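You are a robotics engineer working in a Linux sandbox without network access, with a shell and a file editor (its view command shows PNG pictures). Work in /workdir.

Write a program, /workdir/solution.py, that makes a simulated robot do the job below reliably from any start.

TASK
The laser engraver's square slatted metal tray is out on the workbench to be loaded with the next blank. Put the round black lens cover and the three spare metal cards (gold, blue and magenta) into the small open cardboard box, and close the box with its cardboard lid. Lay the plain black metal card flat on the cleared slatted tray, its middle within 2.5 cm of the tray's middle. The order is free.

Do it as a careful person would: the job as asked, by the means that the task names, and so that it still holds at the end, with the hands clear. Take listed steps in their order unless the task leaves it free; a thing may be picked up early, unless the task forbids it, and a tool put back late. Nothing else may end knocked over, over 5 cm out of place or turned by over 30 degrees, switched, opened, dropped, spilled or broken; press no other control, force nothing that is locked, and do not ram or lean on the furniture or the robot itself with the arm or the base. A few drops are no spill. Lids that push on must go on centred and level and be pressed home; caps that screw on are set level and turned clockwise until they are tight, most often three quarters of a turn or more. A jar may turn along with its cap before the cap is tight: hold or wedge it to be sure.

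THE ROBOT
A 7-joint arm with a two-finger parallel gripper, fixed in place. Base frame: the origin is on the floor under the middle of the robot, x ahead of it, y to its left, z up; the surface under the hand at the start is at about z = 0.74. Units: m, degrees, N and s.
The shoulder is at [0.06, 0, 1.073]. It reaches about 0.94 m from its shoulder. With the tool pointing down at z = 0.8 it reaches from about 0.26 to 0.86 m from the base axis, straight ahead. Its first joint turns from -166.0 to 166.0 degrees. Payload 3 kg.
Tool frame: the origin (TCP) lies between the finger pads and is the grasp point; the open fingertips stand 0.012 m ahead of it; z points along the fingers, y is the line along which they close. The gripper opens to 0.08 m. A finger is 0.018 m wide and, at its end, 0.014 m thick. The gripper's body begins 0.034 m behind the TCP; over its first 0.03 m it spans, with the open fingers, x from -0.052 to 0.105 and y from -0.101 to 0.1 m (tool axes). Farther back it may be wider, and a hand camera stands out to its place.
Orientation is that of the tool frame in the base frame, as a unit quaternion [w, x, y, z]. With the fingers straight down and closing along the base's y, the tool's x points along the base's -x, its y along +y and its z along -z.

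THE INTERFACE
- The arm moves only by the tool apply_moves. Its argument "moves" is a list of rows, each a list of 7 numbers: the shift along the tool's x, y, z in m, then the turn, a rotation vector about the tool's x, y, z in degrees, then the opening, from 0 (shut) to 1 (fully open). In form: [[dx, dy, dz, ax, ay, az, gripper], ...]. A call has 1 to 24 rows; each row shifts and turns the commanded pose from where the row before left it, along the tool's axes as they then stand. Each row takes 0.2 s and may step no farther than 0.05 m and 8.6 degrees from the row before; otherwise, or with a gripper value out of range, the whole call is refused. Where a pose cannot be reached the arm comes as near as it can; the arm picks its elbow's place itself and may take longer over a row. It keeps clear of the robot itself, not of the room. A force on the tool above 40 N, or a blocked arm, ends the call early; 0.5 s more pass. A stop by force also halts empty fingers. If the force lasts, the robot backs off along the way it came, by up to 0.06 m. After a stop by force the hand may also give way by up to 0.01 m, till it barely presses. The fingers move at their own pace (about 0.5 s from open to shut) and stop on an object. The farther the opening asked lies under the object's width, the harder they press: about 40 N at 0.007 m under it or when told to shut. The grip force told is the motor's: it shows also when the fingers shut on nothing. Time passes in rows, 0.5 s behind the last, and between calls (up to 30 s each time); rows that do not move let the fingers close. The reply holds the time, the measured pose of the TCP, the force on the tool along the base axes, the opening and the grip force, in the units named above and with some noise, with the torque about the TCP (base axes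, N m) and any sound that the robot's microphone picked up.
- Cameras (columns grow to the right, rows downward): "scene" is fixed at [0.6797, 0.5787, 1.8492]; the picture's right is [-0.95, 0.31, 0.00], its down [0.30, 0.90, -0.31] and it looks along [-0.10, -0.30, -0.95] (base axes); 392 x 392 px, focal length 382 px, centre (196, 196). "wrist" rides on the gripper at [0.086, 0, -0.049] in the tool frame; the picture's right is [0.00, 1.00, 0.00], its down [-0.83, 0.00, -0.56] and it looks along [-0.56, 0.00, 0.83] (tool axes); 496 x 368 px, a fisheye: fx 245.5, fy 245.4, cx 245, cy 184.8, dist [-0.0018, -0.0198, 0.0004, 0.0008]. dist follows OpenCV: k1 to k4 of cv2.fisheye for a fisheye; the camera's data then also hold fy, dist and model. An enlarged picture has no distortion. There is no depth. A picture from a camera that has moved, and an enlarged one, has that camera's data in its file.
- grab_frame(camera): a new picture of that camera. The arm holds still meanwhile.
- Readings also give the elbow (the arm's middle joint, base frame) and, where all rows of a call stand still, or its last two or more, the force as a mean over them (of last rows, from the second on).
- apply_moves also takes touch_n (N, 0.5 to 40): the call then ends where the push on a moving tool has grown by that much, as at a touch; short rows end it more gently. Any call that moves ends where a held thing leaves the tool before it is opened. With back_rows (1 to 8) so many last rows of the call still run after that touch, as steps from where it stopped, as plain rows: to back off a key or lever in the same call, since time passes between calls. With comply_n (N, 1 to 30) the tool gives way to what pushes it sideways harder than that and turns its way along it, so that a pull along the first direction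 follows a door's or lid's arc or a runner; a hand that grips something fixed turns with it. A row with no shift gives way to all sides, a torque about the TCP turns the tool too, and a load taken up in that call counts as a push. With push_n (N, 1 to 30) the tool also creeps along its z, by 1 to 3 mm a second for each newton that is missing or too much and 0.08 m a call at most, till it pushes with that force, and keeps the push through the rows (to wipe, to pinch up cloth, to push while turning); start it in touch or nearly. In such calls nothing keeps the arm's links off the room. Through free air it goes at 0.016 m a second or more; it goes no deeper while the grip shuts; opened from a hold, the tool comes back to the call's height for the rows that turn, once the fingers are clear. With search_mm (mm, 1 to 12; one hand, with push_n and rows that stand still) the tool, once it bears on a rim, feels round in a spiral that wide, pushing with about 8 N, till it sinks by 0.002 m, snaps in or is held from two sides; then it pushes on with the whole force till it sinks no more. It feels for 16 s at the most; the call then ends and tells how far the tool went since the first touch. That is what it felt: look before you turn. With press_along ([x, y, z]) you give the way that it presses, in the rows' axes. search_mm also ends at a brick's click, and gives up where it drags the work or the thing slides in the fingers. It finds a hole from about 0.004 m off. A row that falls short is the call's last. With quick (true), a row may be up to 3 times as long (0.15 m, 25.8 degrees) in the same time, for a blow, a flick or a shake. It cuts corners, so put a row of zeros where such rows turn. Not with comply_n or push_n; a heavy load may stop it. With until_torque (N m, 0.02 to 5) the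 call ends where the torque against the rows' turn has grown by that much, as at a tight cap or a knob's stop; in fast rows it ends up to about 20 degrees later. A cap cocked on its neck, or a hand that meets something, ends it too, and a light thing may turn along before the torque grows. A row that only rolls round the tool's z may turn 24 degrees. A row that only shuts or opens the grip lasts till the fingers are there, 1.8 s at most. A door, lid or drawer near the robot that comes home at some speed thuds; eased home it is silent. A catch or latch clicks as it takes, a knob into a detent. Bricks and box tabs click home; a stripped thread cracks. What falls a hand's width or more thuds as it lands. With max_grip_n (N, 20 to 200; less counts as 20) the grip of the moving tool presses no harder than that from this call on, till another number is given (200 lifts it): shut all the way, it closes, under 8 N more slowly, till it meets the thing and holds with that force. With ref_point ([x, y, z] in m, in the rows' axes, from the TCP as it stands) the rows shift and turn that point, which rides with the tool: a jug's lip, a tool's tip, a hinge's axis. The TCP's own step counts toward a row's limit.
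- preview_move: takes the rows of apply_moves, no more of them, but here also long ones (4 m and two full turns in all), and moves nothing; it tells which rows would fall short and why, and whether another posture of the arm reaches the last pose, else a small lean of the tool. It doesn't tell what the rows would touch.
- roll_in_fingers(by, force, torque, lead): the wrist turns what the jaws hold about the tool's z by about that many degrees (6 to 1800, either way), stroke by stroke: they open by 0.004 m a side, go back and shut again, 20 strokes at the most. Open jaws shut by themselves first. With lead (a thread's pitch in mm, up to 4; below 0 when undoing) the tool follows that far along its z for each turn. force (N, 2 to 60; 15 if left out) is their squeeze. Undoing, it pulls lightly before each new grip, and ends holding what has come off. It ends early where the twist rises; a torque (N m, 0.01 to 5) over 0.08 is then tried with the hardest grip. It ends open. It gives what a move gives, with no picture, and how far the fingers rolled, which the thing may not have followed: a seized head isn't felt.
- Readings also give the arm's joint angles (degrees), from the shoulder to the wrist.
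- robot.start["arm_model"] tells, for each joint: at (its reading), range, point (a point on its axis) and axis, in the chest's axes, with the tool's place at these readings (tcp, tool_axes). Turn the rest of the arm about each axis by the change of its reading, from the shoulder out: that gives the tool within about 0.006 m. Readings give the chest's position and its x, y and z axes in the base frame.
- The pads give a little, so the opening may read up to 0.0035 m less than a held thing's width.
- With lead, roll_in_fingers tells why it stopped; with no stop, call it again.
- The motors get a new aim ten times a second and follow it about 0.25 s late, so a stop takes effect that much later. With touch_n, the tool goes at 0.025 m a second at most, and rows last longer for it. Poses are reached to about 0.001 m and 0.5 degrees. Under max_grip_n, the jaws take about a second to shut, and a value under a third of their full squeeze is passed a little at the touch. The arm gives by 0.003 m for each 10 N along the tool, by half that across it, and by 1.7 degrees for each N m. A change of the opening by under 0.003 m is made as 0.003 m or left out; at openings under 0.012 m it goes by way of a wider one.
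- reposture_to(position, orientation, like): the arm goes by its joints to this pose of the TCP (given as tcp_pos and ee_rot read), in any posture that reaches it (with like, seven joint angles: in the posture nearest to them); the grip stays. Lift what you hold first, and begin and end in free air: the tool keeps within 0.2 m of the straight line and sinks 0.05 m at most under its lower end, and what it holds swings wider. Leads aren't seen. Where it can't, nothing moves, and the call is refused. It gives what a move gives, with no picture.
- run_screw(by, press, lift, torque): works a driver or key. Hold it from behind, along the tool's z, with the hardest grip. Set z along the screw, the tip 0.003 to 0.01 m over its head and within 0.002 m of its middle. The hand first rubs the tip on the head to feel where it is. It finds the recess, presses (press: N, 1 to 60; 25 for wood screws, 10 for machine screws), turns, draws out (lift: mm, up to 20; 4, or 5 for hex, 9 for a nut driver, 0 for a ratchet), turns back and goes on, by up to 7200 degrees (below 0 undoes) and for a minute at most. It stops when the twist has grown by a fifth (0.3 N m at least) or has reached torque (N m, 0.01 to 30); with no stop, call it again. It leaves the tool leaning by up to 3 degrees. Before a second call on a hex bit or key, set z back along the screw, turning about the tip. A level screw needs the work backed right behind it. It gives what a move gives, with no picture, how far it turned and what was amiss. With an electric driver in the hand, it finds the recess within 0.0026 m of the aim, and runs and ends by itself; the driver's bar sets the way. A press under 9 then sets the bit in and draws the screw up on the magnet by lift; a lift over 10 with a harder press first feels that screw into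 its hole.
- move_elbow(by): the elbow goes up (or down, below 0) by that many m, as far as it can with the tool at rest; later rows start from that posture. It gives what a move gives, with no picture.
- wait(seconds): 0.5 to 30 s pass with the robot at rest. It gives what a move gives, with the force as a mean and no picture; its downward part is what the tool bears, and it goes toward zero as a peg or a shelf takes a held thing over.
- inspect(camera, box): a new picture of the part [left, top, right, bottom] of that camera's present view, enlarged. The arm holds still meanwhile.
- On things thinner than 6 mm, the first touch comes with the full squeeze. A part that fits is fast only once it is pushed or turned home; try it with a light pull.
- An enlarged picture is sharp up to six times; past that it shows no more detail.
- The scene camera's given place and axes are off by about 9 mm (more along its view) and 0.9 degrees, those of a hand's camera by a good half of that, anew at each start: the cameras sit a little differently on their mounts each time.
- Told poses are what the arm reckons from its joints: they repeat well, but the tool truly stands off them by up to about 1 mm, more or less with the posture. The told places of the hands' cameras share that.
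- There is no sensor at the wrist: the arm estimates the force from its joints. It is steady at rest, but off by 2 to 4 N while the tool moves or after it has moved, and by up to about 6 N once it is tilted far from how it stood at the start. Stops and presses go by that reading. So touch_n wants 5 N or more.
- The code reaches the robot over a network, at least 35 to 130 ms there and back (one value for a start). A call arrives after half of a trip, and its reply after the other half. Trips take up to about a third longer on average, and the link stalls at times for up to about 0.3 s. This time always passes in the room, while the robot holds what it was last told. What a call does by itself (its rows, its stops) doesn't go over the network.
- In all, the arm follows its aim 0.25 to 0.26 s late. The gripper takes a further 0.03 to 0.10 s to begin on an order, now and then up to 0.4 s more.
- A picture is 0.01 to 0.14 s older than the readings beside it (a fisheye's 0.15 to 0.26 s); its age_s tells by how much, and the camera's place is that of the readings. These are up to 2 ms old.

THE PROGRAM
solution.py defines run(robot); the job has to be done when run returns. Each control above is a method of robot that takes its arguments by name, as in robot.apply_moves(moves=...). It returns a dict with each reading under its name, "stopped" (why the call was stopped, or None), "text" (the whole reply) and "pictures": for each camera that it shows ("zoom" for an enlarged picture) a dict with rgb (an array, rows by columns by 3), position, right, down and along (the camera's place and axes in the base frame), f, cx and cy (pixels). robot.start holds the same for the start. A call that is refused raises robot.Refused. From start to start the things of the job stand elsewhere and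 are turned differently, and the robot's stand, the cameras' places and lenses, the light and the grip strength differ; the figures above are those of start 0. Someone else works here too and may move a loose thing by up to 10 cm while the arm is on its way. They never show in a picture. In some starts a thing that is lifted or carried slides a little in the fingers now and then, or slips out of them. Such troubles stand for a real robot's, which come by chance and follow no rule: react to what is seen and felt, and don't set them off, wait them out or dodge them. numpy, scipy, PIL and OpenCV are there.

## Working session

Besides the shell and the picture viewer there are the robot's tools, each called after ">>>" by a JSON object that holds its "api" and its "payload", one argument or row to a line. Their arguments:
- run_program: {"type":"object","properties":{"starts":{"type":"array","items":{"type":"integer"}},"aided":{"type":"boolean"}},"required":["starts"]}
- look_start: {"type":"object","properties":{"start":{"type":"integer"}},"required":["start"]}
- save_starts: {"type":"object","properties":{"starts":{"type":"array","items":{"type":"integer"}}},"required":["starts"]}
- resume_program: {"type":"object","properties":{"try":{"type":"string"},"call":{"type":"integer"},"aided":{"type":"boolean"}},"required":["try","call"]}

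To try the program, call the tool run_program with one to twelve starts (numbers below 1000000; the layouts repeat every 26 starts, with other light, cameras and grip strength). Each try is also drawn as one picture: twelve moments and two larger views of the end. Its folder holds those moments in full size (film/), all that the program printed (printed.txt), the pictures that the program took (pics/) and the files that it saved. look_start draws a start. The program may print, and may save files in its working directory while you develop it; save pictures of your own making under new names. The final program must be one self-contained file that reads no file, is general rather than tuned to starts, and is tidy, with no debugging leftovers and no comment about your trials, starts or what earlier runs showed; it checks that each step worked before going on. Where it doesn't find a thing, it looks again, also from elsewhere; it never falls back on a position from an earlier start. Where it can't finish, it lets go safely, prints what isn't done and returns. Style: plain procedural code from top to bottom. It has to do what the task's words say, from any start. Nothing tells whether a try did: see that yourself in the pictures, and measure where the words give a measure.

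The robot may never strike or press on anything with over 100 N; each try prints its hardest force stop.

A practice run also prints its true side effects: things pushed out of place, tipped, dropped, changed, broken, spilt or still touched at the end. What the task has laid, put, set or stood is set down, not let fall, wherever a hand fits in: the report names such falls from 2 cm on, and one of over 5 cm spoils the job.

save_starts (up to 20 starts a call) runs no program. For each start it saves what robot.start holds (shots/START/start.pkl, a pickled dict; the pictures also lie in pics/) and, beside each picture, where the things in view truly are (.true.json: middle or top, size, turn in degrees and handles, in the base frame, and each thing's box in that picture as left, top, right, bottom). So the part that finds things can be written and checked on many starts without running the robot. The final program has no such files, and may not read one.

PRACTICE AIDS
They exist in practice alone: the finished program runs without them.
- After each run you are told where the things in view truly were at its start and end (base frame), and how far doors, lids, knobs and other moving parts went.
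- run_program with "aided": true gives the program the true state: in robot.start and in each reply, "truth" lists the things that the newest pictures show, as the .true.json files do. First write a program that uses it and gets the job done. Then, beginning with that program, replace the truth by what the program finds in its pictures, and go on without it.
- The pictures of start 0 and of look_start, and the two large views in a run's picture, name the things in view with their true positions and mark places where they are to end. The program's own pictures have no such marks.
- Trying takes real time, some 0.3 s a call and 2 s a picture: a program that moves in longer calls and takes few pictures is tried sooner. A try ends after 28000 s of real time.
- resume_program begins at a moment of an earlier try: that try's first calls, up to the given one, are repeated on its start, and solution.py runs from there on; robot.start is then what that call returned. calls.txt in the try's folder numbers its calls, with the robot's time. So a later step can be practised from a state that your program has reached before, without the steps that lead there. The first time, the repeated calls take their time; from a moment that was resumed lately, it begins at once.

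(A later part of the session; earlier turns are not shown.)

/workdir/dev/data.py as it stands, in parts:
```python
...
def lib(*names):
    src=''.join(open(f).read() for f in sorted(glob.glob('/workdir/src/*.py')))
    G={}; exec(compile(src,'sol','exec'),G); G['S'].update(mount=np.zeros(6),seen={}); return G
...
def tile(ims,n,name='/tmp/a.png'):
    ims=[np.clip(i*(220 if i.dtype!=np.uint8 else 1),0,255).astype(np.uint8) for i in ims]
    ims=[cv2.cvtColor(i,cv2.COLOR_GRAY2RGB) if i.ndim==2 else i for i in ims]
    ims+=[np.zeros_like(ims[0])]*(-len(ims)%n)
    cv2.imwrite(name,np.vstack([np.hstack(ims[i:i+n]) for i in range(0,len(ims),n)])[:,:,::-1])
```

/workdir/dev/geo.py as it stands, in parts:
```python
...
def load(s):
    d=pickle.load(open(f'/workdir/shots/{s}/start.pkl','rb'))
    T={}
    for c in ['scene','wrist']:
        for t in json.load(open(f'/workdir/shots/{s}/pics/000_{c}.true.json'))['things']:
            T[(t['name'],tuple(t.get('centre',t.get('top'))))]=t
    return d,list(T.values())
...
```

```bash
cd /workdir; cat dev/debug.py; cat dev/sum.py; cat dev/v1.py; cat dev/ed.py; ls runs | tail -30
```

```text
import functools, pickle, traceback
LOG = open('log.txt', 'w')
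DEPTH = [0]
def fmt(x):
    if isinstance(x, dict): return 'V'
    if isinstance(x, np.ndarray): return 'R' if x.ndim > 1 or len(x) > 6 else '(' + ','.join('%.0f' % (1000 * v) for v in x) + ')'
    if isinstance(x, (tuple, list)): return '[' + ' '.join(fmt(v) for v in x) + ']'
    if isinstance(x, (float, np.floating)): return '%.4g' % x
    return str(x)[:60]
def log(*a):
    print('%5.1f' % S['reply']['clock'], ' ' * DEPTH[0], *a, file=LOG, flush=True)
def traced(name, pre=False):
    f = globals()[name]
    @functools.wraps(f)
    def g(*a, **k):
        if pre: log(name, fmt(a))
        DEPTH[0] += 1
        try: r = f(*a, **k)
        except Exception as e:
            DEPTH[0] -= 1; log(name, 'RAISED', repr(e)[:150]); raise
        DEPTH[0] -= 1
        if not pre: log(name, fmt(a), '->', fmt(r))
        return r
    globals()[name] = g
for n in ('stow', 'lay_black_card', 'close_box', 'drag', 'shove', 'pinch_lid', 'hook_lid', 'draw_lid', 'free_hand', 'survey', 'release_lid', 'pick'): traced(n, True)
for n in ('feel_down', 'fit_standing', 'plan_grasp', 'bench_edge', 'lid_height', 'plan_lid', 'clear_rim', 'plan_push'): traced(n)
_move, _grab, _confirm, _spot = move, grab, confirm, spot
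def move(*a, **k):
    r = _move(*a, **k)
    if r and 'as much as was asked' not in r: log('STOP', r[:170], fmt(measured()[0]))
    if 'out of reach' in S['reply']['text']: log('SHORT', [l[48:190] for l in S['reply']['text'].split('\n') if 'out of reach' in l], np.round(S['reply']['joint angles']), fmt(measured()[0]))
    if k.get('rest') == 3: log('grip', S['reply']['width'], S['reply']['finger_force'])
    return r
def spot(name, views, centre, span, cell, *a):
    r = _spot(name, views, centre, span, cell, *a)
    if cell < .003: log('spot', name, fmt(r[0]), '%.2f' % r[1][0])
    return r
SHOTS = []
def grab(camera='wrist'):
    r = S['robot'].grab_frame(camera=camera)
    S['truth'] = r.get('truth')
    SHOTS.append(dict(cam=r['pictures'][camera], truth=S['truth'], clock=S['reply']['clock'], aim=S['aim'], tool=measured(), mount=S['mount'].copy(), held=S.get('held'), grip=S.get('grip'), seen=dict(S['seen']), edge=S.get('edge'), ahead=S.get('ahead'), q=S['reply']['joint angles'], elbow=S['reply']['elbow']))
    return make_view(r['pictures'][camera])
def confirm(name, guess):
    r = _confirm(name, guess)
    if r is None: log('confirm FAILED', name, fmt(guess))
    elif S.get('truth'):
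        p, y = S['seen'][name]
        key = {'box': 'small', 'lid': 'box lid', 'tray': 'aluminium tray', 'cover': 'cover'}.get(name, 'metal card')
        T = [t for t in S['truth'] if key in t['name']]
        if T:
            t = min(T, key=lambda t: distance(t['centre'], p)); log('ERR', name, fmt((p - t['centre'])[:2]), '%.1f' % nearest(y - t['yaw'], 0, 90))
    return r
def tell(tag):
    r = S['robot'].grab_frame(camera='scene')
    if 'truth' in r: log('TRUE', tag, [(t['centre'], t['yaw'], t['tilt']) for t in r['truth'] if 'mailing' in t['name']])
def telling(name):
    f = globals()[name]
    def g(*a, **k):
        if 'truth' in S['robot'].start: tell('before ' + name)
        r = f(*a, **k)
        if 'truth' in S['robot'].start: tell('after ' + name); grab()
        return r
    globals()[name] = g
for n in ('pinch_lid', 'release_lid', 'draw_lid'): telling(n)
_run = run
def run(robot):
    try: _run(robot)
    finally:
        log('mount', fmt(S['mount']))
        pickle.dump(SHOTS, open('shots.pkl', 'wb'))
import sys,glob,re,ast,numpy as np
for d in sorted(glob.glob('runs/%s_start*'%sys.argv[1]),key=lambda d:int(d.split('start')[1])):
    L=open(d+'/log.txt').read().split('\n'); out=[]; yaw=None
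    for l in L:
        m=re.search(r'pinch_lid \[\S+ (\S+) (\S+) (\S+)\]',l)
        if m and 'TRUE' not in l: out.append('c%s sk%.0f'%(m[2],float(m[3]))); 
        m=re.search(r' release_lid \[([-\d.]+)\]',l)
        if m: yaw=float(m[1])
    for l in L:
        m=re.search(r'TRUE (before release_lid|after release_lid|after draw_lid) (.*)',l)
        if m and yaw is not None:
            T=ast.literal_eval(m[2])
            if len(T)==2:
                b,li=T; dd=(np.array(li[0])-b[0])*1000; c,s=np.cos(np.radians(yaw)),np.sin(np.radians(yaw))
                out.append('%s f%.0f l%.0f z%.0f y%d t%d'%({'before release_lid':'|held','after release_lid':'|rel','after draw_lid':'|draw'}[m[1]],dd[0]*c+dd[1]*s,dd[1]*c-dd[0]*s,li[0][2]*1000,(li[1]-b[1]+45)%90-45,li[2]))
    print(d.split('start')[1],*out,'H',[l.split('-> ')[1] for l in L if 'lid_height' in l and '->' in l],'shoves',sum(' shove [' in l for l in L),'drags',sum(' drag [' in l for l in L),'misses',sum(bool(re.search(r'grip \S+ [0-2]\.\d$',l)) for l in L))
import sys,pickle; sys.path.insert(0,'dev')
from data import *
G=lib(); SH=pickle.load(open(sys.argv[1]+'/shots.pkl','rb'))
ts=[float(a) for a in sys.argv[2:]]
ims=[]
for t in ts:
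    s=min([s for s in SH if s['cam']['rgb'].shape[1]==496],key=lambda s:abs(s['clock']-t)); ims.append(s['cam']['rgb'])
tile(ims,min(3,len(ims)))
def sub(f,a,b):
    f='/workdir/src/'+f; s=open(f).read(); assert s.count(a)==1,(f,a,s.count(a)); open(f,'w').write(s.replace(a,b))
030_start8
031_start13
031_start23
031_start3
031_start6
031_start8
032_start0
032_start10
032_start12
032_start14
032_start16
032_start18
032_start21
032_start24
032_start25
032_start4
032_start5
032_start7
033_start1040
033_start1041
033_start1042
033_start1043
033_start1044
033_start1045
033_start1046
033_start1047
033_start1048
033_start1049
033_start1050
033_start1051
```

```bash
cd /workdir; grep -n "close_box" -A60 runs/033_start1044/log.txt | cut -c1-230 | head -90; cat runs/033_start1044/printed.txt | head -20
```

```text
138:253.9  close_box []
139-256.7   spot box [0.7024 (843,-57,0) 78] 0.26
140-256.7   fit_standing [box [V] (843,-57,0) 78] -> [(850,-58,0) 77.92 1]
141-256.7   ERR box (-0,-0) -0.1
142-259.2   spot lid [0.9435 (708,-279,0) 56] 0.23
143-259.2   fit_standing [lid [V] (708,-279,0) 56] -> [(710,-280,0) 57.07 1]
144-259.2   ERR lid (-0,-0) 0.1
145-261.8   bench_edge [[V] R (497,-281,0) 0.02] -> [-0.06444 0.499]
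146-261.8   bench_edge [[V V] [90.19] (710,-480,0) 0.17] -> [90.19 -0.365]
147-261.8   plan_lid [(710,-280,0) 57.07 (850,-58,0) -12.08 3] -> [-32.93 -1 42.85 -12.08]
148-261.8   plan_lid [(710,-280,0) 57.07 (850,-58,0) -12.08 0] -> [-32.93 -1 42.85 -12.08]
149-261.8   plan_push [(710,-280,0) 57.07 -32.93 -1 (710,-252,0) (-3,1000,0)] -> None
150-261.8   drag [(710,-280,0) 0.756 (-101,54,0)]
151-269.6    feel_down [0.752] -> 0.756
152-283.1   spot lid [0.9457 (613,-231,0) 58] 0.23
153-283.1   fit_standing [lid [V] (613,-231,0) 58] -> [(615,-232,0) 57.17 1]
154-283.1   ERR lid (-0,-1) 0.2
155-283.1   plan_lid [(615,-232,0) 57.17 (850,-58,0) -12.08 3] -> [-32.83 -1 42.85 -12.08]
156-283.1   plan_lid [(615,-232,0) 57.17 (850,-58,0) -12.08 0] -> [-32.83 -1 42.85 -12.08]
157-283.1   plan_push [(615,-232,0) 57.17 -32.83 -1 (710,-252,0) (-3,1000,0)] -> [147.2 (560,-197,0) 0]
158-283.1   shove [(675,-271,0) 147.2 0.745 (620,-235,0) 0]
159-291.0    feel_down [0.745] -> 0.7458
160-299.4   spot lid [0.9529 (557,-197,0) 58] 0.23
161-299.4   fit_standing [lid [V] (557,-197,0) 58] -> [(559,-197,0) 57.46 1]
162-299.4   ERR lid (-2,-1) 0.5
163-299.4   plan_lid [(559,-197,0) 57.46 (850,-58,0) -12.08 3] -> [-32.54 -1 42.85 -12.08]
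164-299.4   TRUE before pinch_lid [([0.85, -0.058, 0.757], 168.0, 0), ([0.561, -0.196, 0.748], -33.0, 0)]
165-299.4   pinch_lid [(559,-197,0) -32.54 -1 42.85]
166-314.4    grip 0.0151 29.8
167-314.4   TRUE after pinch_lid [([0.85, -0.058, 0.757], 168.0, 0), ([0.561, -0.196, 0.748], -33.0, 0)]
168-314.4   hook_lid [(559,-197,0) -32.54 -1 (850,-58,0) -12.08]
169-322.3    fit_standing [box [V] (850,-58,0) -12.08] -> [(842,-57,0) -11.38 0.009709]
170-322.3   hook_lid RAISED Trouble('the box is not where it was')
171:322.3  close_box RAISED Trouble('the box is not where it was')
172-322.3  free_hand []
173-324.1   TRUE before release_lid [([0.985, 0.0, 0.757], 175.0, 0), ([0.884, -0.083, 0.821], -33.0, 26)]
174-324.1   release_lid [34.1]
175-332.6   TRUE after release_lid [([0.986, 0.0, 0.757], 175.0, 0), ([0.876, -0.09, 0.767], -25.0, 13)]
176:332.6  close_box []
177-336.3   spot box [0.5583 (869,-90,0) 64] 0.28
178-336.3   fit_standing [box [V] (962,6,0) 80] -> [(984,-1,0) 83.97 0.5]
179-338.0   spot box [0.5001 (885,-85,0) 72] 0.29
180-338.0   fit_standing [box [V] (965,5,0) 84] -> [(985,-1,0) 83.95 0.5616]
181-340.9   spot box [0.5077 (881,-73,0) 68] 0.39
182-340.9   fit_standing [box [V] (971,2,0) 68] -> [(984,0,0) 84.69 0.6429]
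183-340.9   ERR box (-2,0) -0.3
184-340.9   shove [(919,6,0) 174.7 0.763 (790,18,0)]
185-347.2    feel_down [0.763] -> 0.7961
186-347.2   shove RAISED Trouble('the fingers found no room beside what they were to push')
187:347.2  close_box RAISED Trouble('the fingers found no room beside what they were to push')
188-347.2  free_hand []
189:347.2  close_box []
190-350.1   spot box [0.4968 (885,-84,0) 72] 0.30
191-350.1   fit_standing [box [V] (964,6,0) 84] -> [(984,-1,0) 84.19 0.5479]
192-351.6   spot box [0.5063 (885,-85,0) 72] 0.29
193-351.6   fit_standing [box [V] (965,6,0) 84] -> [(985,-1,0) 84.05 0.5556]
194-354.6   spot box [0.5102 (881,-73,0) 68] 0.41
195-354.6   fit_standing [box [V] (968,-1,0) 80] -> [(984,0,0) 84.72 0.6364]
196-354.6   ERR box (-2,0) -0.3
197-354.6   shove [(919,6,0) 174.7 0.763 (790,18,0)]
198-361.1    feel_down [0.763] -> 0.7967
199-361.1   shove RAISED Trouble('the fingers found no room beside what they were to push')
200:361.1  close_box RAISED Trouble('the fingers found no room beside what they were to push')
201-361.1  free_hand []
202:361.1  close_box []
203-363.8   spot box [0.5012 (885,-84,0) 72] 0.29
204-363.8   fit_standing [box [V] (964,6,0) 84] -> [(985,-1,0) 83.97 0.5616]
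205-365.3   spot box [0.5008 (886,-85,0) 74] 0.30
206-365.3   fit_standing [box [V] (965,6,0) 84] -> [(986,-1,0) 84.25 0.5333]
207-368.2   spot box [0.5071 (882,-73,0) 68] 0.41
208-368.2   fit_standing [box [V] (981,-16,0) 16] -> [(984,-1,0) -5.187 0.6126]
209-368.2   ERR box (-2,-1) -0.2
210-368.2   shove [(919,5,0) 174.8 0.763 (790,17,0)]
211-374.4    feel_down [0.763] -> 0.7965
212-374.4   shove RAISED Trouble('the fingers found no room beside what they were to push')
213:374.4  close_box RAISED Trouble('the fingers found no room beside what they were to push')
214-374.4  free_hand []
215:374.4  close_box []
216-377.1   spot box [0.5042 (885,-85,0) 72] 0.30
217-377.1   fit_standing [box [V] (966,5,0) 86] -> [(985,-1,0) 84.45 0.5676]
218-378.6   spot box [0.5022 (886,-85,0) 72] 0.29
219-378.6   fit_standing [box [V] (966,6,0) 84] -> [(986,-1,0) 84.09 0.5417]
220-381.5   spot box [0.5076 (882,-74,0) 68] 0.41
221-381.5   fit_standing [box [V] (969,-1,0) 80] -> [(985,-0,0) 84.59 0.6364]
222-381.5   ERR box (-2,-0) -0.4
223-381.5   shove [(920,6,0) 174.6 0.763 (790,18,0)]
224-388.0    feel_down [0.763] -> 0.7964
225-388.0   shove RAISED Trouble('the fingers found no room beside what they were to push')
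226:388.0  close_box RAISED Trouble('the fingers found no room beside what they were to push')
227-388.0  free_hand []
Trying again: the arm stopped in row 4: the held thing left the tool; the commanded pose is now the measured one
Trying again: the arm stopped in row 6: the held thing left the tool; the commanded pose is now the measured one
Trying again: the box is not where it was
Trying again: the fingers found no room beside what they were to push
Trying again: the fingers found no room beside what they were to push
Trying again: the fingers found no room beside what they were to push
Trying again: the fingers found no room beside what they were to push
Trying again: the fingers found no room beside what they were to push
Trying again: the fingers found no room beside what they were to push
Not done: the box is not closed
```

```bash
cd /workdir; grep -n "stow \[cover" -A22 runs/033_start1045/log.txt | cut -c1-200 | head -70; cat runs/033_start1045/printed.txt | head -20; cat dev/data.py
```

```text
50:103.9  stow [cover]
51-105.7   spot box [0.7594 (807,-106,0) 46] 0.25
52-105.7   fit_standing [box [V] (807,-106,0) 46] -> [(809,-109,0) 46.73 1]
53-105.7   ERR box (-1,-0) -0.3
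54-105.7   spot cover [0.01085 (827,-126,0) 0] 0.00
55-105.7   pick [cover]
56-108.5    spot cover [0.7841 (629,152,0) 0] 0.07
57-108.5    ERR cover (-1,2) 0.0
58-108.5    plan_grasp [cover (629,152,0) 0 V] -> [(0,0,0) (629,152,0) 14.96]
59-115.5    feel_down [0.751] -> 0.7553
60-117.3    grip 0.066 14.7
61-125.2   fit_standing [box [V] (809,-109,0) -43.27] -> [(809,-109,0) -43.27 0]
62-125.2  stow RAISED Trouble('the box is not where it was')
63-125.2  free_hand []
64-134.5   feel_down [0.736] -> 0.7603
65:138.0  stow [cover]
66-141.2   spot box [0.6514 (870,-169,0) 46] 0.21
67-141.2   fit_standing [box [V] (870,-169,0) 46] -> [(881,-178,0) 46.58 1]
68-143.0   spot box [0.6675 (874,-174,0) 46] 0.25
69-143.0   fit_standing [box [V] (874,-174,0) 46] -> [(882,-178,0) 46.6 1]
70-143.0   ERR box (-0,-0) -0.4
71-143.0   shove [(834,-133,0) 136.6 0.763 (795,-97,0)]
72-149.9    feel_down [0.763] -> 0.7635
73-159.6   spot box [0.744 (840,-139,0) 46] 0.25
74-159.6   fit_standing [box [V] (840,-139,0) 46] -> [(842,-141,0) 46.13 1]
75-159.6   ERR box (-1,-0) 0.1
76-159.6   spot cover [0.01093 (827,-188,0) 0] 0.01
77-159.6   pick [cover]
78-162.6    spot cover [0.7641 (628,155,0) 0] 0.07
79-162.6    ERR cover (-0,3) -6.0
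80-162.6    plan_grasp [cover (628,155,0) 0 V] -> [(0,0,0) (628,155,0) 15.23]
81-169.6    feel_down [0.751] -> 0.7553
82-171.3    grip 0.0657 13.3
83-174.5   STOP stopped in row 8: the held thing left the tool; the commanded pose is now the measured one (627,-9,795)
84-174.5  stow RAISED Trouble('the arm stopped in row 8: the held thing left the tool; the commanded pose is now the measured one')
85-174.5  free_hand []
86:177.8  stow [cover]
87-179.8   spot box [0.7492 (839,-138,0) 46] 0.25
88-179.8   fit_standing [box [V] (839,-138,0) 46] -> [(842,-141,0) 46.2 1]
89-179.8   ERR box (-1,-0) 0.2
90-179.8   spot cover [0.01123 (818,-110,0) 0] 0.01
91-179.8   pick [cover]
92-182.4    spot cover [0.8023 (624,52,0) 0] 0.10
93-183.9    spot cover [0.8211 (624,52,0) 0] 0.14
94-183.9    ERR cover (-3,1) 4.0
95-183.9    plan_grasp [cover (624,52,0) 0 V] -> [(-65,-46,0) (559,6,0) 5.32]
96-183.9    drag [(624,52,0) 0.748 (-65,-46,0)]
97-190.8     feel_down [0.744] -> 0.7483
98-201.9    spot cover [0.8331 (559,8,0) 0] 0.32
99-201.9    ERR cover (-3,1) 4.0
100-201.9    plan_grasp [cover (559,8,0) 0 V] -> [(0,0,0) (559,8,0) 30.89]
101-209.4    feel_down [0.736] -> 0.7402
102-211.1    grip 0.0661 15.7
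103-218.8   fit_standing [box [V] (842,-141,0) -43.8] -> [(842,-141,0) -43.72 1]
104-225.3   feel_down [0.74] -> 0.7459
105-228.5  free_hand []
106:228.5  stow [cover]
107-231.4   spot box [0.7519 (839,-138,0) 46] 0.24
108-231.4   fit_standing [box [V] (839,-138,0) 46] -> [(842,-141,0) 46.14 1]
109-231.4   ERR box (-1,-0) 0.1
110-231.4   spot cover [0.8731 (831,-134,0) 0] 0.00
111-231.4  free_hand []
112-231.4  stow [gold card]
113-233.0   spot box [0.7496 (839,-138,0) 46] 0.24
114-233.0   fit_standing [box [V] (839,-138,0) 46] -> [(842,-141,0) 46.14 1]
115-233.0   ERR box (-1,-0) 0.1
116-233.0   spot gold card [0.1135 (866,-98,0) 128] 0.10
117-233.0   pick [gold card]
118-237.3    spot gold card [0.9386 (720,556,0) 122] 0.10
119-237.3    ERR gold card (-1,-1) -1.0
Trying again: the box is not where it was
Trying again: the arm stopped in row 8: the held thing left the tool; the commanded pose is now the measured one
Done.
import pickle,glob,numpy as np,cv2,sys,json
sys.path.insert(0,'/workdir/dev')
import geo
def lib(*names):
    src=''.join(open(f).read() for f in sorted(glob.glob('/workdir/src/*.py')))
    G={}; exec(compile(src,'sol','exec'),G); G['S'].update(mount=np.zeros(6),seen={}); return G
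def things(s):
    d,T=geo.load(s%26)
    g=lambda n:[t for t in T if t['name']==n]
    cov=g('black lens cover')[0]; ta=cov['yaw']+90; ey=np.array([-np.sin(np.radians(ta)),np.cos(np.radians(ta)),0])
    out={'cover':cov,'tray':cov,'box':g('small mailing box')[0],'lid':g('mailing box lid')[0]}
    c=d['pictures']['scene']
    for t in g('metal card'):
        u,v=geo.project(c,np.array(t['centre'])).astype(int); 
        if np.dot(t['centre'],ey)>np.dot(cov['centre'],ey): k='black card' if abs((t['yaw']-cov['yaw']+90)%180-90)<1.5 else 'gold card'
        else: k=None
        if k is None:
            best=None
            for c in d['pictures'].values():
                u,v=geo.project(c,np.array(t['centre'])).astype(int)
                p=c['rgb'][max(v-5,0):v+6,max(u-5,0):u+6].reshape(-1,3).astype(float)
                if len(p):
                    q=p[np.argmax(np.ptp(p,axis=1))]
                    if best is None or np.ptp(q)>np.ptp(best): best=q
            k='blue card' if best[2]>best[0] else 'magenta card'
        out[k]=t
    return {k:(np.array(t['centre'])*[1,1,0],t['yaw']+90) for k,t in out.items()},ta
def sets():
    for f in sorted(glob.glob('/workdir/runs/01[89]_start*/data.pkl')):
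        s=int(f.split('start')[1].split('/')[0]); yield s,pickle.load(open(f,'rb')),*things(s)
def tile(ims,n,name='/tmp/a.png'):
    ims=[np.clip(i*(220 if i.dtype!=np.uint8 else 1),0,255).astype(np.uint8) for i in ims]
    ims=[cv2.cvtColor(i,cv2.COLOR_GRAY2RGB) if i.ndim==2 else i for i in ims]
    ims+=[np.zeros_like(ims[0])]*(-len(ims)%n)
    cv2.imwrite(name,np.vstack([np.hstack(ims[i:i+n]) for i in range(0,len(ims),n)])[:,:,::-1])
```

```bash
cd /workdir; cat > dev/v4.py <<'E'
import sys,pickle; sys.path.insert(0,'dev')
from data import *
ims=[]
for d in sys.argv[1:]:
    SH=pickle.load(open(d+'/shots.pkl','rb'))
    for s in SH:
        if s['held']=='lid' and s['cam']['rgb'].shape[1]==496:
            print(d,s['clock'],[(t['name'],t['centre'],t['yaw'],t['tilt']) for t in (s['truth'] or []) if 'mailing' in t['name']]); ims.append(s['cam']['rgb'])
tile(ims,min(4,len(ims)))
E
python3 dev/v4.py runs/033_start1044 runs/033_start1041 runs/033_start1042 runs/033_start1047; python3 dev/sum.py 033
```

```text
runs/033_start1044 314.4 [('small mailing box', [0.85, -0.058, 0.757], 168.0, 0), ('mailing box lid', [0.561, -0.196, 0.748], -33.0, 0)]
runs/033_start1044 322.3 [('small mailing box', [0.977, 0.001, 0.757], 173.0, 0), ('mailing box lid', [0.878, -0.083, 0.831], -34.0, 33)]
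runs/033_start1041 429.6 [('small mailing box', [0.61, 0.509, 0.757], -45.0, 0), ('mailing box lid', [0.538, 0.253, 0.748], -74.0, 0)]
runs/033_start1041 437.6 [('small mailing box', [0.61, 0.509, 0.757], -45.0, 0), ('mailing box lid', [0.618, 0.527, 0.847], -45.0, 27)]
runs/033_start1042 372.1 [('small mailing box', [0.63, 0.521, 0.757], 48.0, 0), ('mailing box lid', [0.497, 0.221, 0.748], -72.0, 0)]
runs/033_start1042 380.7 [('small mailing box', [0.63, 0.521, 0.757], 48.0, 0), ('mailing box lid', [0.637, 0.54, 0.848], -42.0, 27)]
runs/033_start1047 331.9 [('small mailing box', [0.576, -0.579, 0.757], -67.0, 0), ('mailing box lid', [0.276, -0.518, 0.749], -105.0, 1)]
runs/033_start1047 339.9 [('small mailing box', [0.576, -0.579, 0.757], -67.0, 0), ('mailing box lid', [0.595, -0.576, 0.848], -67.0, 27)]
1040 c-1 sk20 |held f10 l0 z802 y0 t27 |rel f8 l-0 z777 y-1 t5 |draw f1 l-0 z771 y1 t0 H ['-0.0002'] shoves 1 drags 3 misses 1
1041 c-1 sk32 |held f11 l1 z803 y0 t27 |rel f14 l-0 z776 y0 t6 |draw f2 l1 z777 y0 t5 |draw f1 l1 z771 y0 t0 H ['0.0065', '-0.0003'] shoves 1 drags 2 misses 1
1042 c-1 sk36 |held f10 l1 z803 y0 t27 |rel f11 l0 z776 y-1 t6 |draw f1 l-1 z771 y0 t0 H ['-0.0002'] shoves 1 drags 2 misses 0
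1043 c-1 sk9 |held f9 l1 z803 y0 t27 |rel f11 l-1 z776 y0 t6 |draw f2 l-0 z777 y0 t5 |draw f1 l-1 z771 y0 t0 H ['0.0071', '-0.0002'] shoves 1 drags 2 misses 0
1044 c-1 sk43 |held f-130 l-12 z821 y-28 t26 |rel f-142 l-13 z767 y-20 t13 H [] shoves 7 drags 2 misses 0
1045 c1 sk-11 |held f10 l-0 z802 y0 t27 |rel f13 l1 z776 y0 t6 |draw f1 l-1 z771 y0 t0 H ['0.0003'] shoves 6 drags 2 misses 0
1046 c-1 sk46 c-1 sk46 |held f10 l1 z803 y0 t27 |rel f14 l-0 z776 y1 t6 |draw f4 l0 z777 y0 t5 |draw f0 l0 z771 y0 t0 H ['0.007', '0.0003'] shoves 1 drags 0 misses 0
1047 c1 sk-26 |held f10 l0 z802 y0 t26 |rel f10 l1 z776 y0 t5 |draw f4 l1 z777 y0 t5 |draw f0 l1 z771 y0 t0 H ['0.0073', '-0.0004'] shoves 2 drags 3 misses 0
1048 c-1 sk22 |held f9 l1 z803 y0 t27 |rel f12 l-0 z776 y1 t6 |draw f1 l-1 z771 y0 t0 H ['-0.0004'] shoves 1 drags 2 misses 0
1049 c1 sk-1 |held f9 l-0 z802 y0 t27 |rel f11 l1 z776 y0 t5 |draw f0 l0 z771 y0 t0 H ['0.0007'] shoves 2 drags 0 misses 0
1050 c1 sk-26 |held f9 l-0 z802 y0 t27 |rel f13 l-0 z776 y-1 t6 |draw f0 l1 z771 y0 t0 H ['-0.0002'] shoves 2 drags 2 misses 0
1051 c-1 sk24 |held f11 l1 z803 y0 t27 |rel f9 l-1 z777 y-1 t5 |draw f1 l0 z771 y0 t0 H ['-0.002'] shoves 1 drags 0 misses 0
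```

View /tmp/a.png

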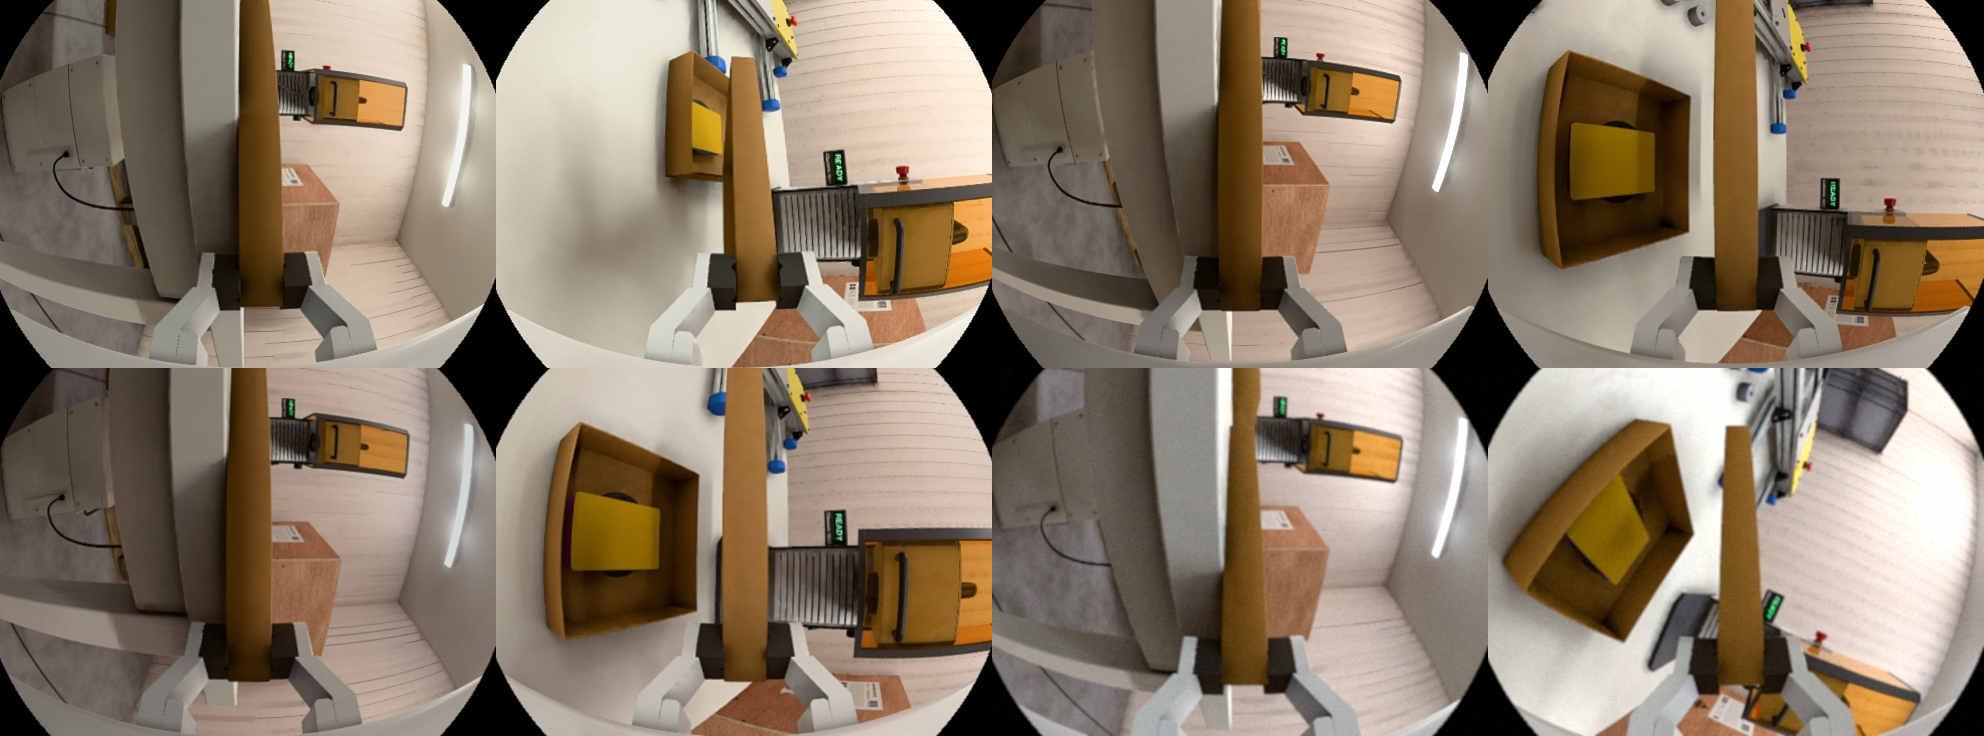

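```bash
cd /workdir; cat > dev/t20.py <<'E'
import sys,pickle; sys.path.insert(0,'dev')
from data import *
G=lib()
for d in sorted(glob.glob('runs/0[23]*_start*')):
    try: SH=pickle.load(open(d+'/shots.pkl','rb'))
    except Exception: continue
    out=[]
    for s in SH:
        if s.get('held')=='lid' and s.get('grip') is not None and s['cam']['rgb'].shape[1]==496 and s['truth']:
            t=[t for t in s['truth'] if 'box lid' in t['name']]
            if not t: continue
            t=t[0]; p,A=s['tool']; pinch,H=s['grip']
            L=A@H.T; c=p-L@pinch
            e=(np.array(t['centre'])-c)@L*1000
            out.append('(%.0f %.0f %.0f y%.0f)'%(*e,G['nearest'](t['yaw']-np.degrees(np.arctan2(L[1,0],L[0,0])),0,90)))
    n=open(d+'/printed.txt').read().count('left the tool')+open(d+'/printed.txt').read().count('slipped')
    if out: print(d[5:],'slips',n,*out)
E
python3 dev/t20.py
```

```text
022_start11 slips 0 (-0 -1 -0 y0) (0 -1 -1 y0)
023_start0 slips 0 (1 1 -0 y-0) (1 2 0 y0)
023_start1 slips 0 (-1 -1 0 y-0) (-1 -1 -0 y1)
023_start12 slips 4 (-1 -0 0 y-0) (-0 -1 1 y0)
023_start14 slips 0 (2 0 1 y-0) (1 0 0 y-0)
023_start16 slips 1 (-0 -2 -0 y-0) (-1 -3 -1 y-1)
023_start18 slips 0 (3 -1 0 y0) (3 -1 1 y1)
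023_start2 slips 0 (2 0 -0 y0) (1 -1 -1 y0)
023_start21 slips 0 (-1 0 -1 y-1) (-1 -0 -0 y-0)
023_start22 slips 0 (-0 -0 -0 y-0) (1 -0 -1 y-0)
023_start4 slips 0 (-1 0 1 y0) (-1 2 0 y-1)
023_start7 slips 0 (0 -2 -0 y1) (1 -1 0 y0)
026_start12 slips 0 (-1 -1 0 y-0) (0 -1 1 y-1) (-1 -1 -0 y-1) (-0 -1 0 y-1) (-0 -1 0 y-1) (0 -0 0 y-1) (-0 -1 0 y-1) (-0 -0 -0 y-1)
026_start16 slips 0 (-1 -1 0 y0) (-1 -1 -0 y0) (-1 0 -0 y0) (-0 -1 -1 y0) (-0 -1 -1 y0) (-0 -1 -0 y0) (-1 0 -0 y0) (-1 -0 -1 y0)
026_start5 slips 0 (-0 -1 -0 y1) (-0 -1 -0 y-1) (0 -1 -0 y-0) (-0 -0 1 y-0) (-1 -0 1 y-1) (-0 -0 1 y-1) (-0 -1 0 y-1) (-0 -0 0 y-1)
028_start10 slips 3 (1 0 0 y-0) (1 0 0 y0)
028_start13 slips 0 (1 -1 -0 y0) (1 -1 0 y-0)
028_start15 slips 3 (-2 -1 0 y-0) (-1 -1 -0 y-0)
028_start17 slips 0 (-1 -1 -0 y0) (-0 -2 0 y-0)
028_start18 slips 0 (22 6 -0 y-3) (21 7 -0 y-4)
028_start19 slips 0 (-0 0 0 y0) (-0 0 0 y1)
028_start20 slips 0 (-1 0 -0 y-0) (-2 1 -0 y0)
028_start23 slips 0 (-1 -1 -0 y0) (-1 -0 0 y-0)
028_start3 slips 0 (1 1 -0 y0) (1 1 -0 y1)
028_start6 slips 0 (-1 0 -1 y-0) (-2 2 -0 y0)
028_start8 slips 0 (1 -2 2 y-0) (1 -1 0 y-0)
028_start9 slips 5 (0 -2 0 y-0) (5 -0 1 y2)
032_start0 slips 0 (0 1 0 y0) (-0 0 0 y0)
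032_start10 slips 2 (1 0 0 y-0) (1 -1 1 y-1)
032_start12 slips 0 (-1 -1 0 y-0) (0 -1 0 y-0)
032_start14 slips 0 (0 -0 -0 y-0) (0 -0 -0 y0)
032_start16 slips 2 (-1 -0 -0 y0) (-0 0 0 y-0)
032_start18 slips 0 (1 0 -0 y0) (2 0 1 y0)
032_start21 slips 0 (-0 0 -0 y-0) (0 1 0 y-1)
032_start24 slips 0 (-0 -1 -0 y-1) (-2 -1 -0 y1)
032_start25 slips 0 (0 -0 -0 y-0) (0 -1 -1 y0)
032_start4 slips 0 (-1 2 -0 y-0) (-0 2 0 y0)
032_start5 slips 0 (0 -0 0 y0) (-0 -1 0 y1)
032_start7 slips 0 (0 -1 -0 y-0) (0 -1 -0 y0)
033_start1040 slips 0 (-0 1 -0 y0) (0 -0 -0 y-0)
033_start1041 slips 4 (1 0 0 y-0) (2 1 -0 y-0)
033_start1042 slips 3 (1 -1 0 y-0) (1 -1 -0 y-0)
033_start1043 slips 0 (-0 1 -0 y1) (-0 1 -1 y1)
033_start1044 slips 2 (1 1 0 y-1) (21 -24 -9 y-22)
033_start1045 slips 1 (0 -1 -0 y-0) (1 -2 -1 y-0)
033_start1046 slips 4 (0 -1 0 y-1) (-0 -1 -1 y-1)
033_start1047 slips 0 (3 1 1 y0) (2 1 1 y1)
033_start1048 slips 0 (2 -0 0 y-1) (1 -1 0 y-0)
033_start1049 slips 0 (-1 0 0 y-1) (-0 1 -0 y-0)
033_start1050 slips 0 (-0 1 0 y-0) (-1 1 -0 y-0)
033_start1051 slips 1 (-0 -1 0 y0) (-0 -0 1 y-1)
```

```bash
cd /workdir; grep -n "close_box" -A70 runs/028_start18/log.txt | cut -c1-230 | head -70; python3 dev/v4.py runs/028_start18 runs/028_start9
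```

```text
125:231.5  close_box []
126-234.6   spot box [0.6962 (683,478,0) 22] 0.27
127-234.6   fit_standing [box [V] (683,478,0) 22] -> [(689,480,0) 22.45 1]
128-234.6   ERR box (0,-2) -0.5
129-236.9   spot lid [0.9309 (669,241,0) 52] 0.23
130-236.9   fit_standing [lid [V] (669,241,0) 52] -> [(670,243,0) 51.57 1]
131-236.9   ERR lid (0,-2) -0.4
132-239.5   front_edge [[V] R (531,104,0)] -> [44.71 0.449]
133-239.5   plan_lid [(670,243,0) 51.57 (689,480,0) 22.45 3] -> [44.57 -1 42.89 22.45]
134-239.5   plan_lid [(670,243,0) 51.57 (689,480,0) 22.45 0] -> [41.57 -1 42.89 22.45]
135-239.5   plan_push [(670,243,0) 51.57 41.57 -1 (670,243,0) (-704,711,0)] -> [231.6 (562,129,0) -10]
136-239.5   shove [(715,299,0) 231.6 0.745 (616,176,0) -10]
137-248.5    feel_down [0.745] -> 0.7452
138-260.7   spot lid [0.8793 (561,130,0) 38] 0.25
139-260.7   fit_standing [lid [V] (561,130,0) 38] -> [(562,126,0) 40.85 0.6127]
140-260.7   ERR lid (-1,-3) -1.2
141-260.7   plan_lid [(562,126,0) 40.85 (689,480,0) 22.45 3] -> [40.85 -1 42.89 22.45]
142-260.7   TRUE before pinch_lid [([0.689, 0.482, 0.757], 113.0, 0), ([0.563, 0.129, 0.746], -138.0, 8)]
143-260.7   pinch_lid [(562,126,0) 40.85 -1 42.89]
144-274.9    grip 0.0148 19.8
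145-274.9   TRUE after pinch_lid [([0.689, 0.482, 0.757], 113.0, 0), ([0.575, 0.146, 0.748], -142.0, 0)]
146-274.9   hook_lid [(562,126,0) 40.85 -1 (689,480,0) 22.45]
147-283.4    fit_standing [box [V] (689,480,0) 22.45] -> [(688,479,0) 22.07 0.9495]
148-293.1    TRUE before release_lid [([0.687, 0.479, 0.757], 112.0, 0), ([0.706, 0.49, 0.794], -161.0, 27)]
149-293.1    release_lid [22.07]
150-301.9    TRUE after release_lid [([0.687, 0.479, 0.757], 112.0, 0), ([0.709, 0.489, 0.776], -158.0, 6)]
151-301.9   TRUE before draw_lid [([0.687, 0.479, 0.757], 112.0, 0), ([0.709, 0.489, 0.776], -158.0, 6)]
152-301.9   draw_lid [(683,473,0) 22.07]
153-315.6   TRUE after draw_lid [([0.687, 0.479, 0.757], 112.0, 0), ([0.7, 0.485, 0.776], -158.0, 6)]
154-325.1    feel_down [0.771 9] -> 0.7865
155-326.1   lid_height [(689,476,0)] -> 0.0075
156-326.1  free_hand []
157:326.1  close_box []
158-326.1   TRUE before draw_lid [([0.688, 0.48, 0.757], 112.0, 0), ([0.701, 0.486, 0.776], -158.0, 6)]
159-326.1   draw_lid [(689,476,0) 22.07]
160-337.5   TRUE after draw_lid [([0.687, 0.479, 0.757], 112.0, 0), ([0.701, 0.485, 0.776], -158.0, 6)]
161-346.0    feel_down [0.771 9] -> 0.7863
162-346.9   lid_height [(696,478,0)] -> 0.0073
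163-346.9  free_hand []
164:346.9  close_box []
165-346.9   TRUE before draw_lid [([0.688, 0.48, 0.757], 112.0, 0), ([0.701, 0.486, 0.776], -158.0, 6)]
166-346.9   draw_lid [(696,478,0) 22.07]
167-359.9   TRUE after draw_lid [([0.689, 0.48, 0.757], 112.0, 0), ([0.704, 0.487, 0.776], -158.0, 6)]
168-367.2    feel_down [0.771 9] -> 0.786
169-368.0   lid_height [(702,481,0)] -> 0.007
170-368.0  free_hand []
171:368.0  close_box []
172-368.0   TRUE before draw_lid [([0.689, 0.48, 0.757], 112.0, 0), ([0.704, 0.487, 0.776], -158.0, 6)]
173-368.0   draw_lid [(702,481,0) 22.07]
174-380.9   TRUE after draw_lid [([0.69, 0.481, 0.757], 112.0, 0), ([0.71, 0.489, 0.776], -158.0, 6)]
175-388.1    feel_down [0.771 9] -> 0.7859
176-389.1   lid_height [(709,483,0)] -> 0.0069
177-389.1  free_hand []
178:389.1  close_box []
179-389.1   TRUE before draw_lid [([0.691, 0.481, 0.757], 112.0, 0), ([0.71, 0.49, 0.776], -158.0, 6)]
180-389.1   draw_lid [(709,483,0) 22.07]
181-402.1   TRUE after draw_lid [([0.693, 0.482, 0.757], 113.0, 0), ([0.716, 0.492, 0.776], -158.0, 6)]
182-411.1    feel_down [0.771 9] -> 0.7857
183-412.0   lid_height [(715,486,0)] -> 0.0067
184-412.0  free_hand []
185:412.0  close_box []
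186-412.0   TRUE before draw_lid [([0.693, 0.482, 0.757], 113.0, 0), ([0.716, 0.493, 0.776], -158.0, 6)]
187-412.0   draw_lid [(715,486,0) 22.07]
188-425.0   TRUE after draw_lid [([0.691, 0.481, 0.757], 112.0, 0), ([0.723, 0.495, 0.775], -158.0, 7)]
189-433.1    feel_down [0.771 9] -> 0.7855
190-434.3   lid_height [(722,489,0)] -> 0.0065
191-434.3  free_hand []
192:434.3  close_box []
193-434.3   TRUE before draw_lid [([0.691, 0.481, 0.757], 112.0, 0), ([0.723, 0.495, 0.775], -158.0, 7)]
194-434.3   draw_lid [(722,489,0) 22.07]
runs/028_start18 274.9 [('small mailing box', [0.689, 0.482, 0.757], 113.0, 0), ('mailing box lid', [0.575, 0.146, 0.748], -142.0, 0)]
runs/028_start18 283.4 [('small mailing box', [0.689, 0.482, 0.757], 113.0, 0), ('mailing box lid', [0.717, 0.506, 0.839], -161.0, 27)]
runs/028_start9 476.4 [('small mailing box', [0.701, 0.38, 0.757], -30.0, 0), ('mailing box lid', [0.572, 0.005, 0.748], -110.0, 0)]
runs/028_start9 485.5 [('small mailing box', [0.701, 0.38, 0.757], -30.0, 0), ('mailing box lid', [0.717, 0.398, 0.848], -118.0, 26)]
```

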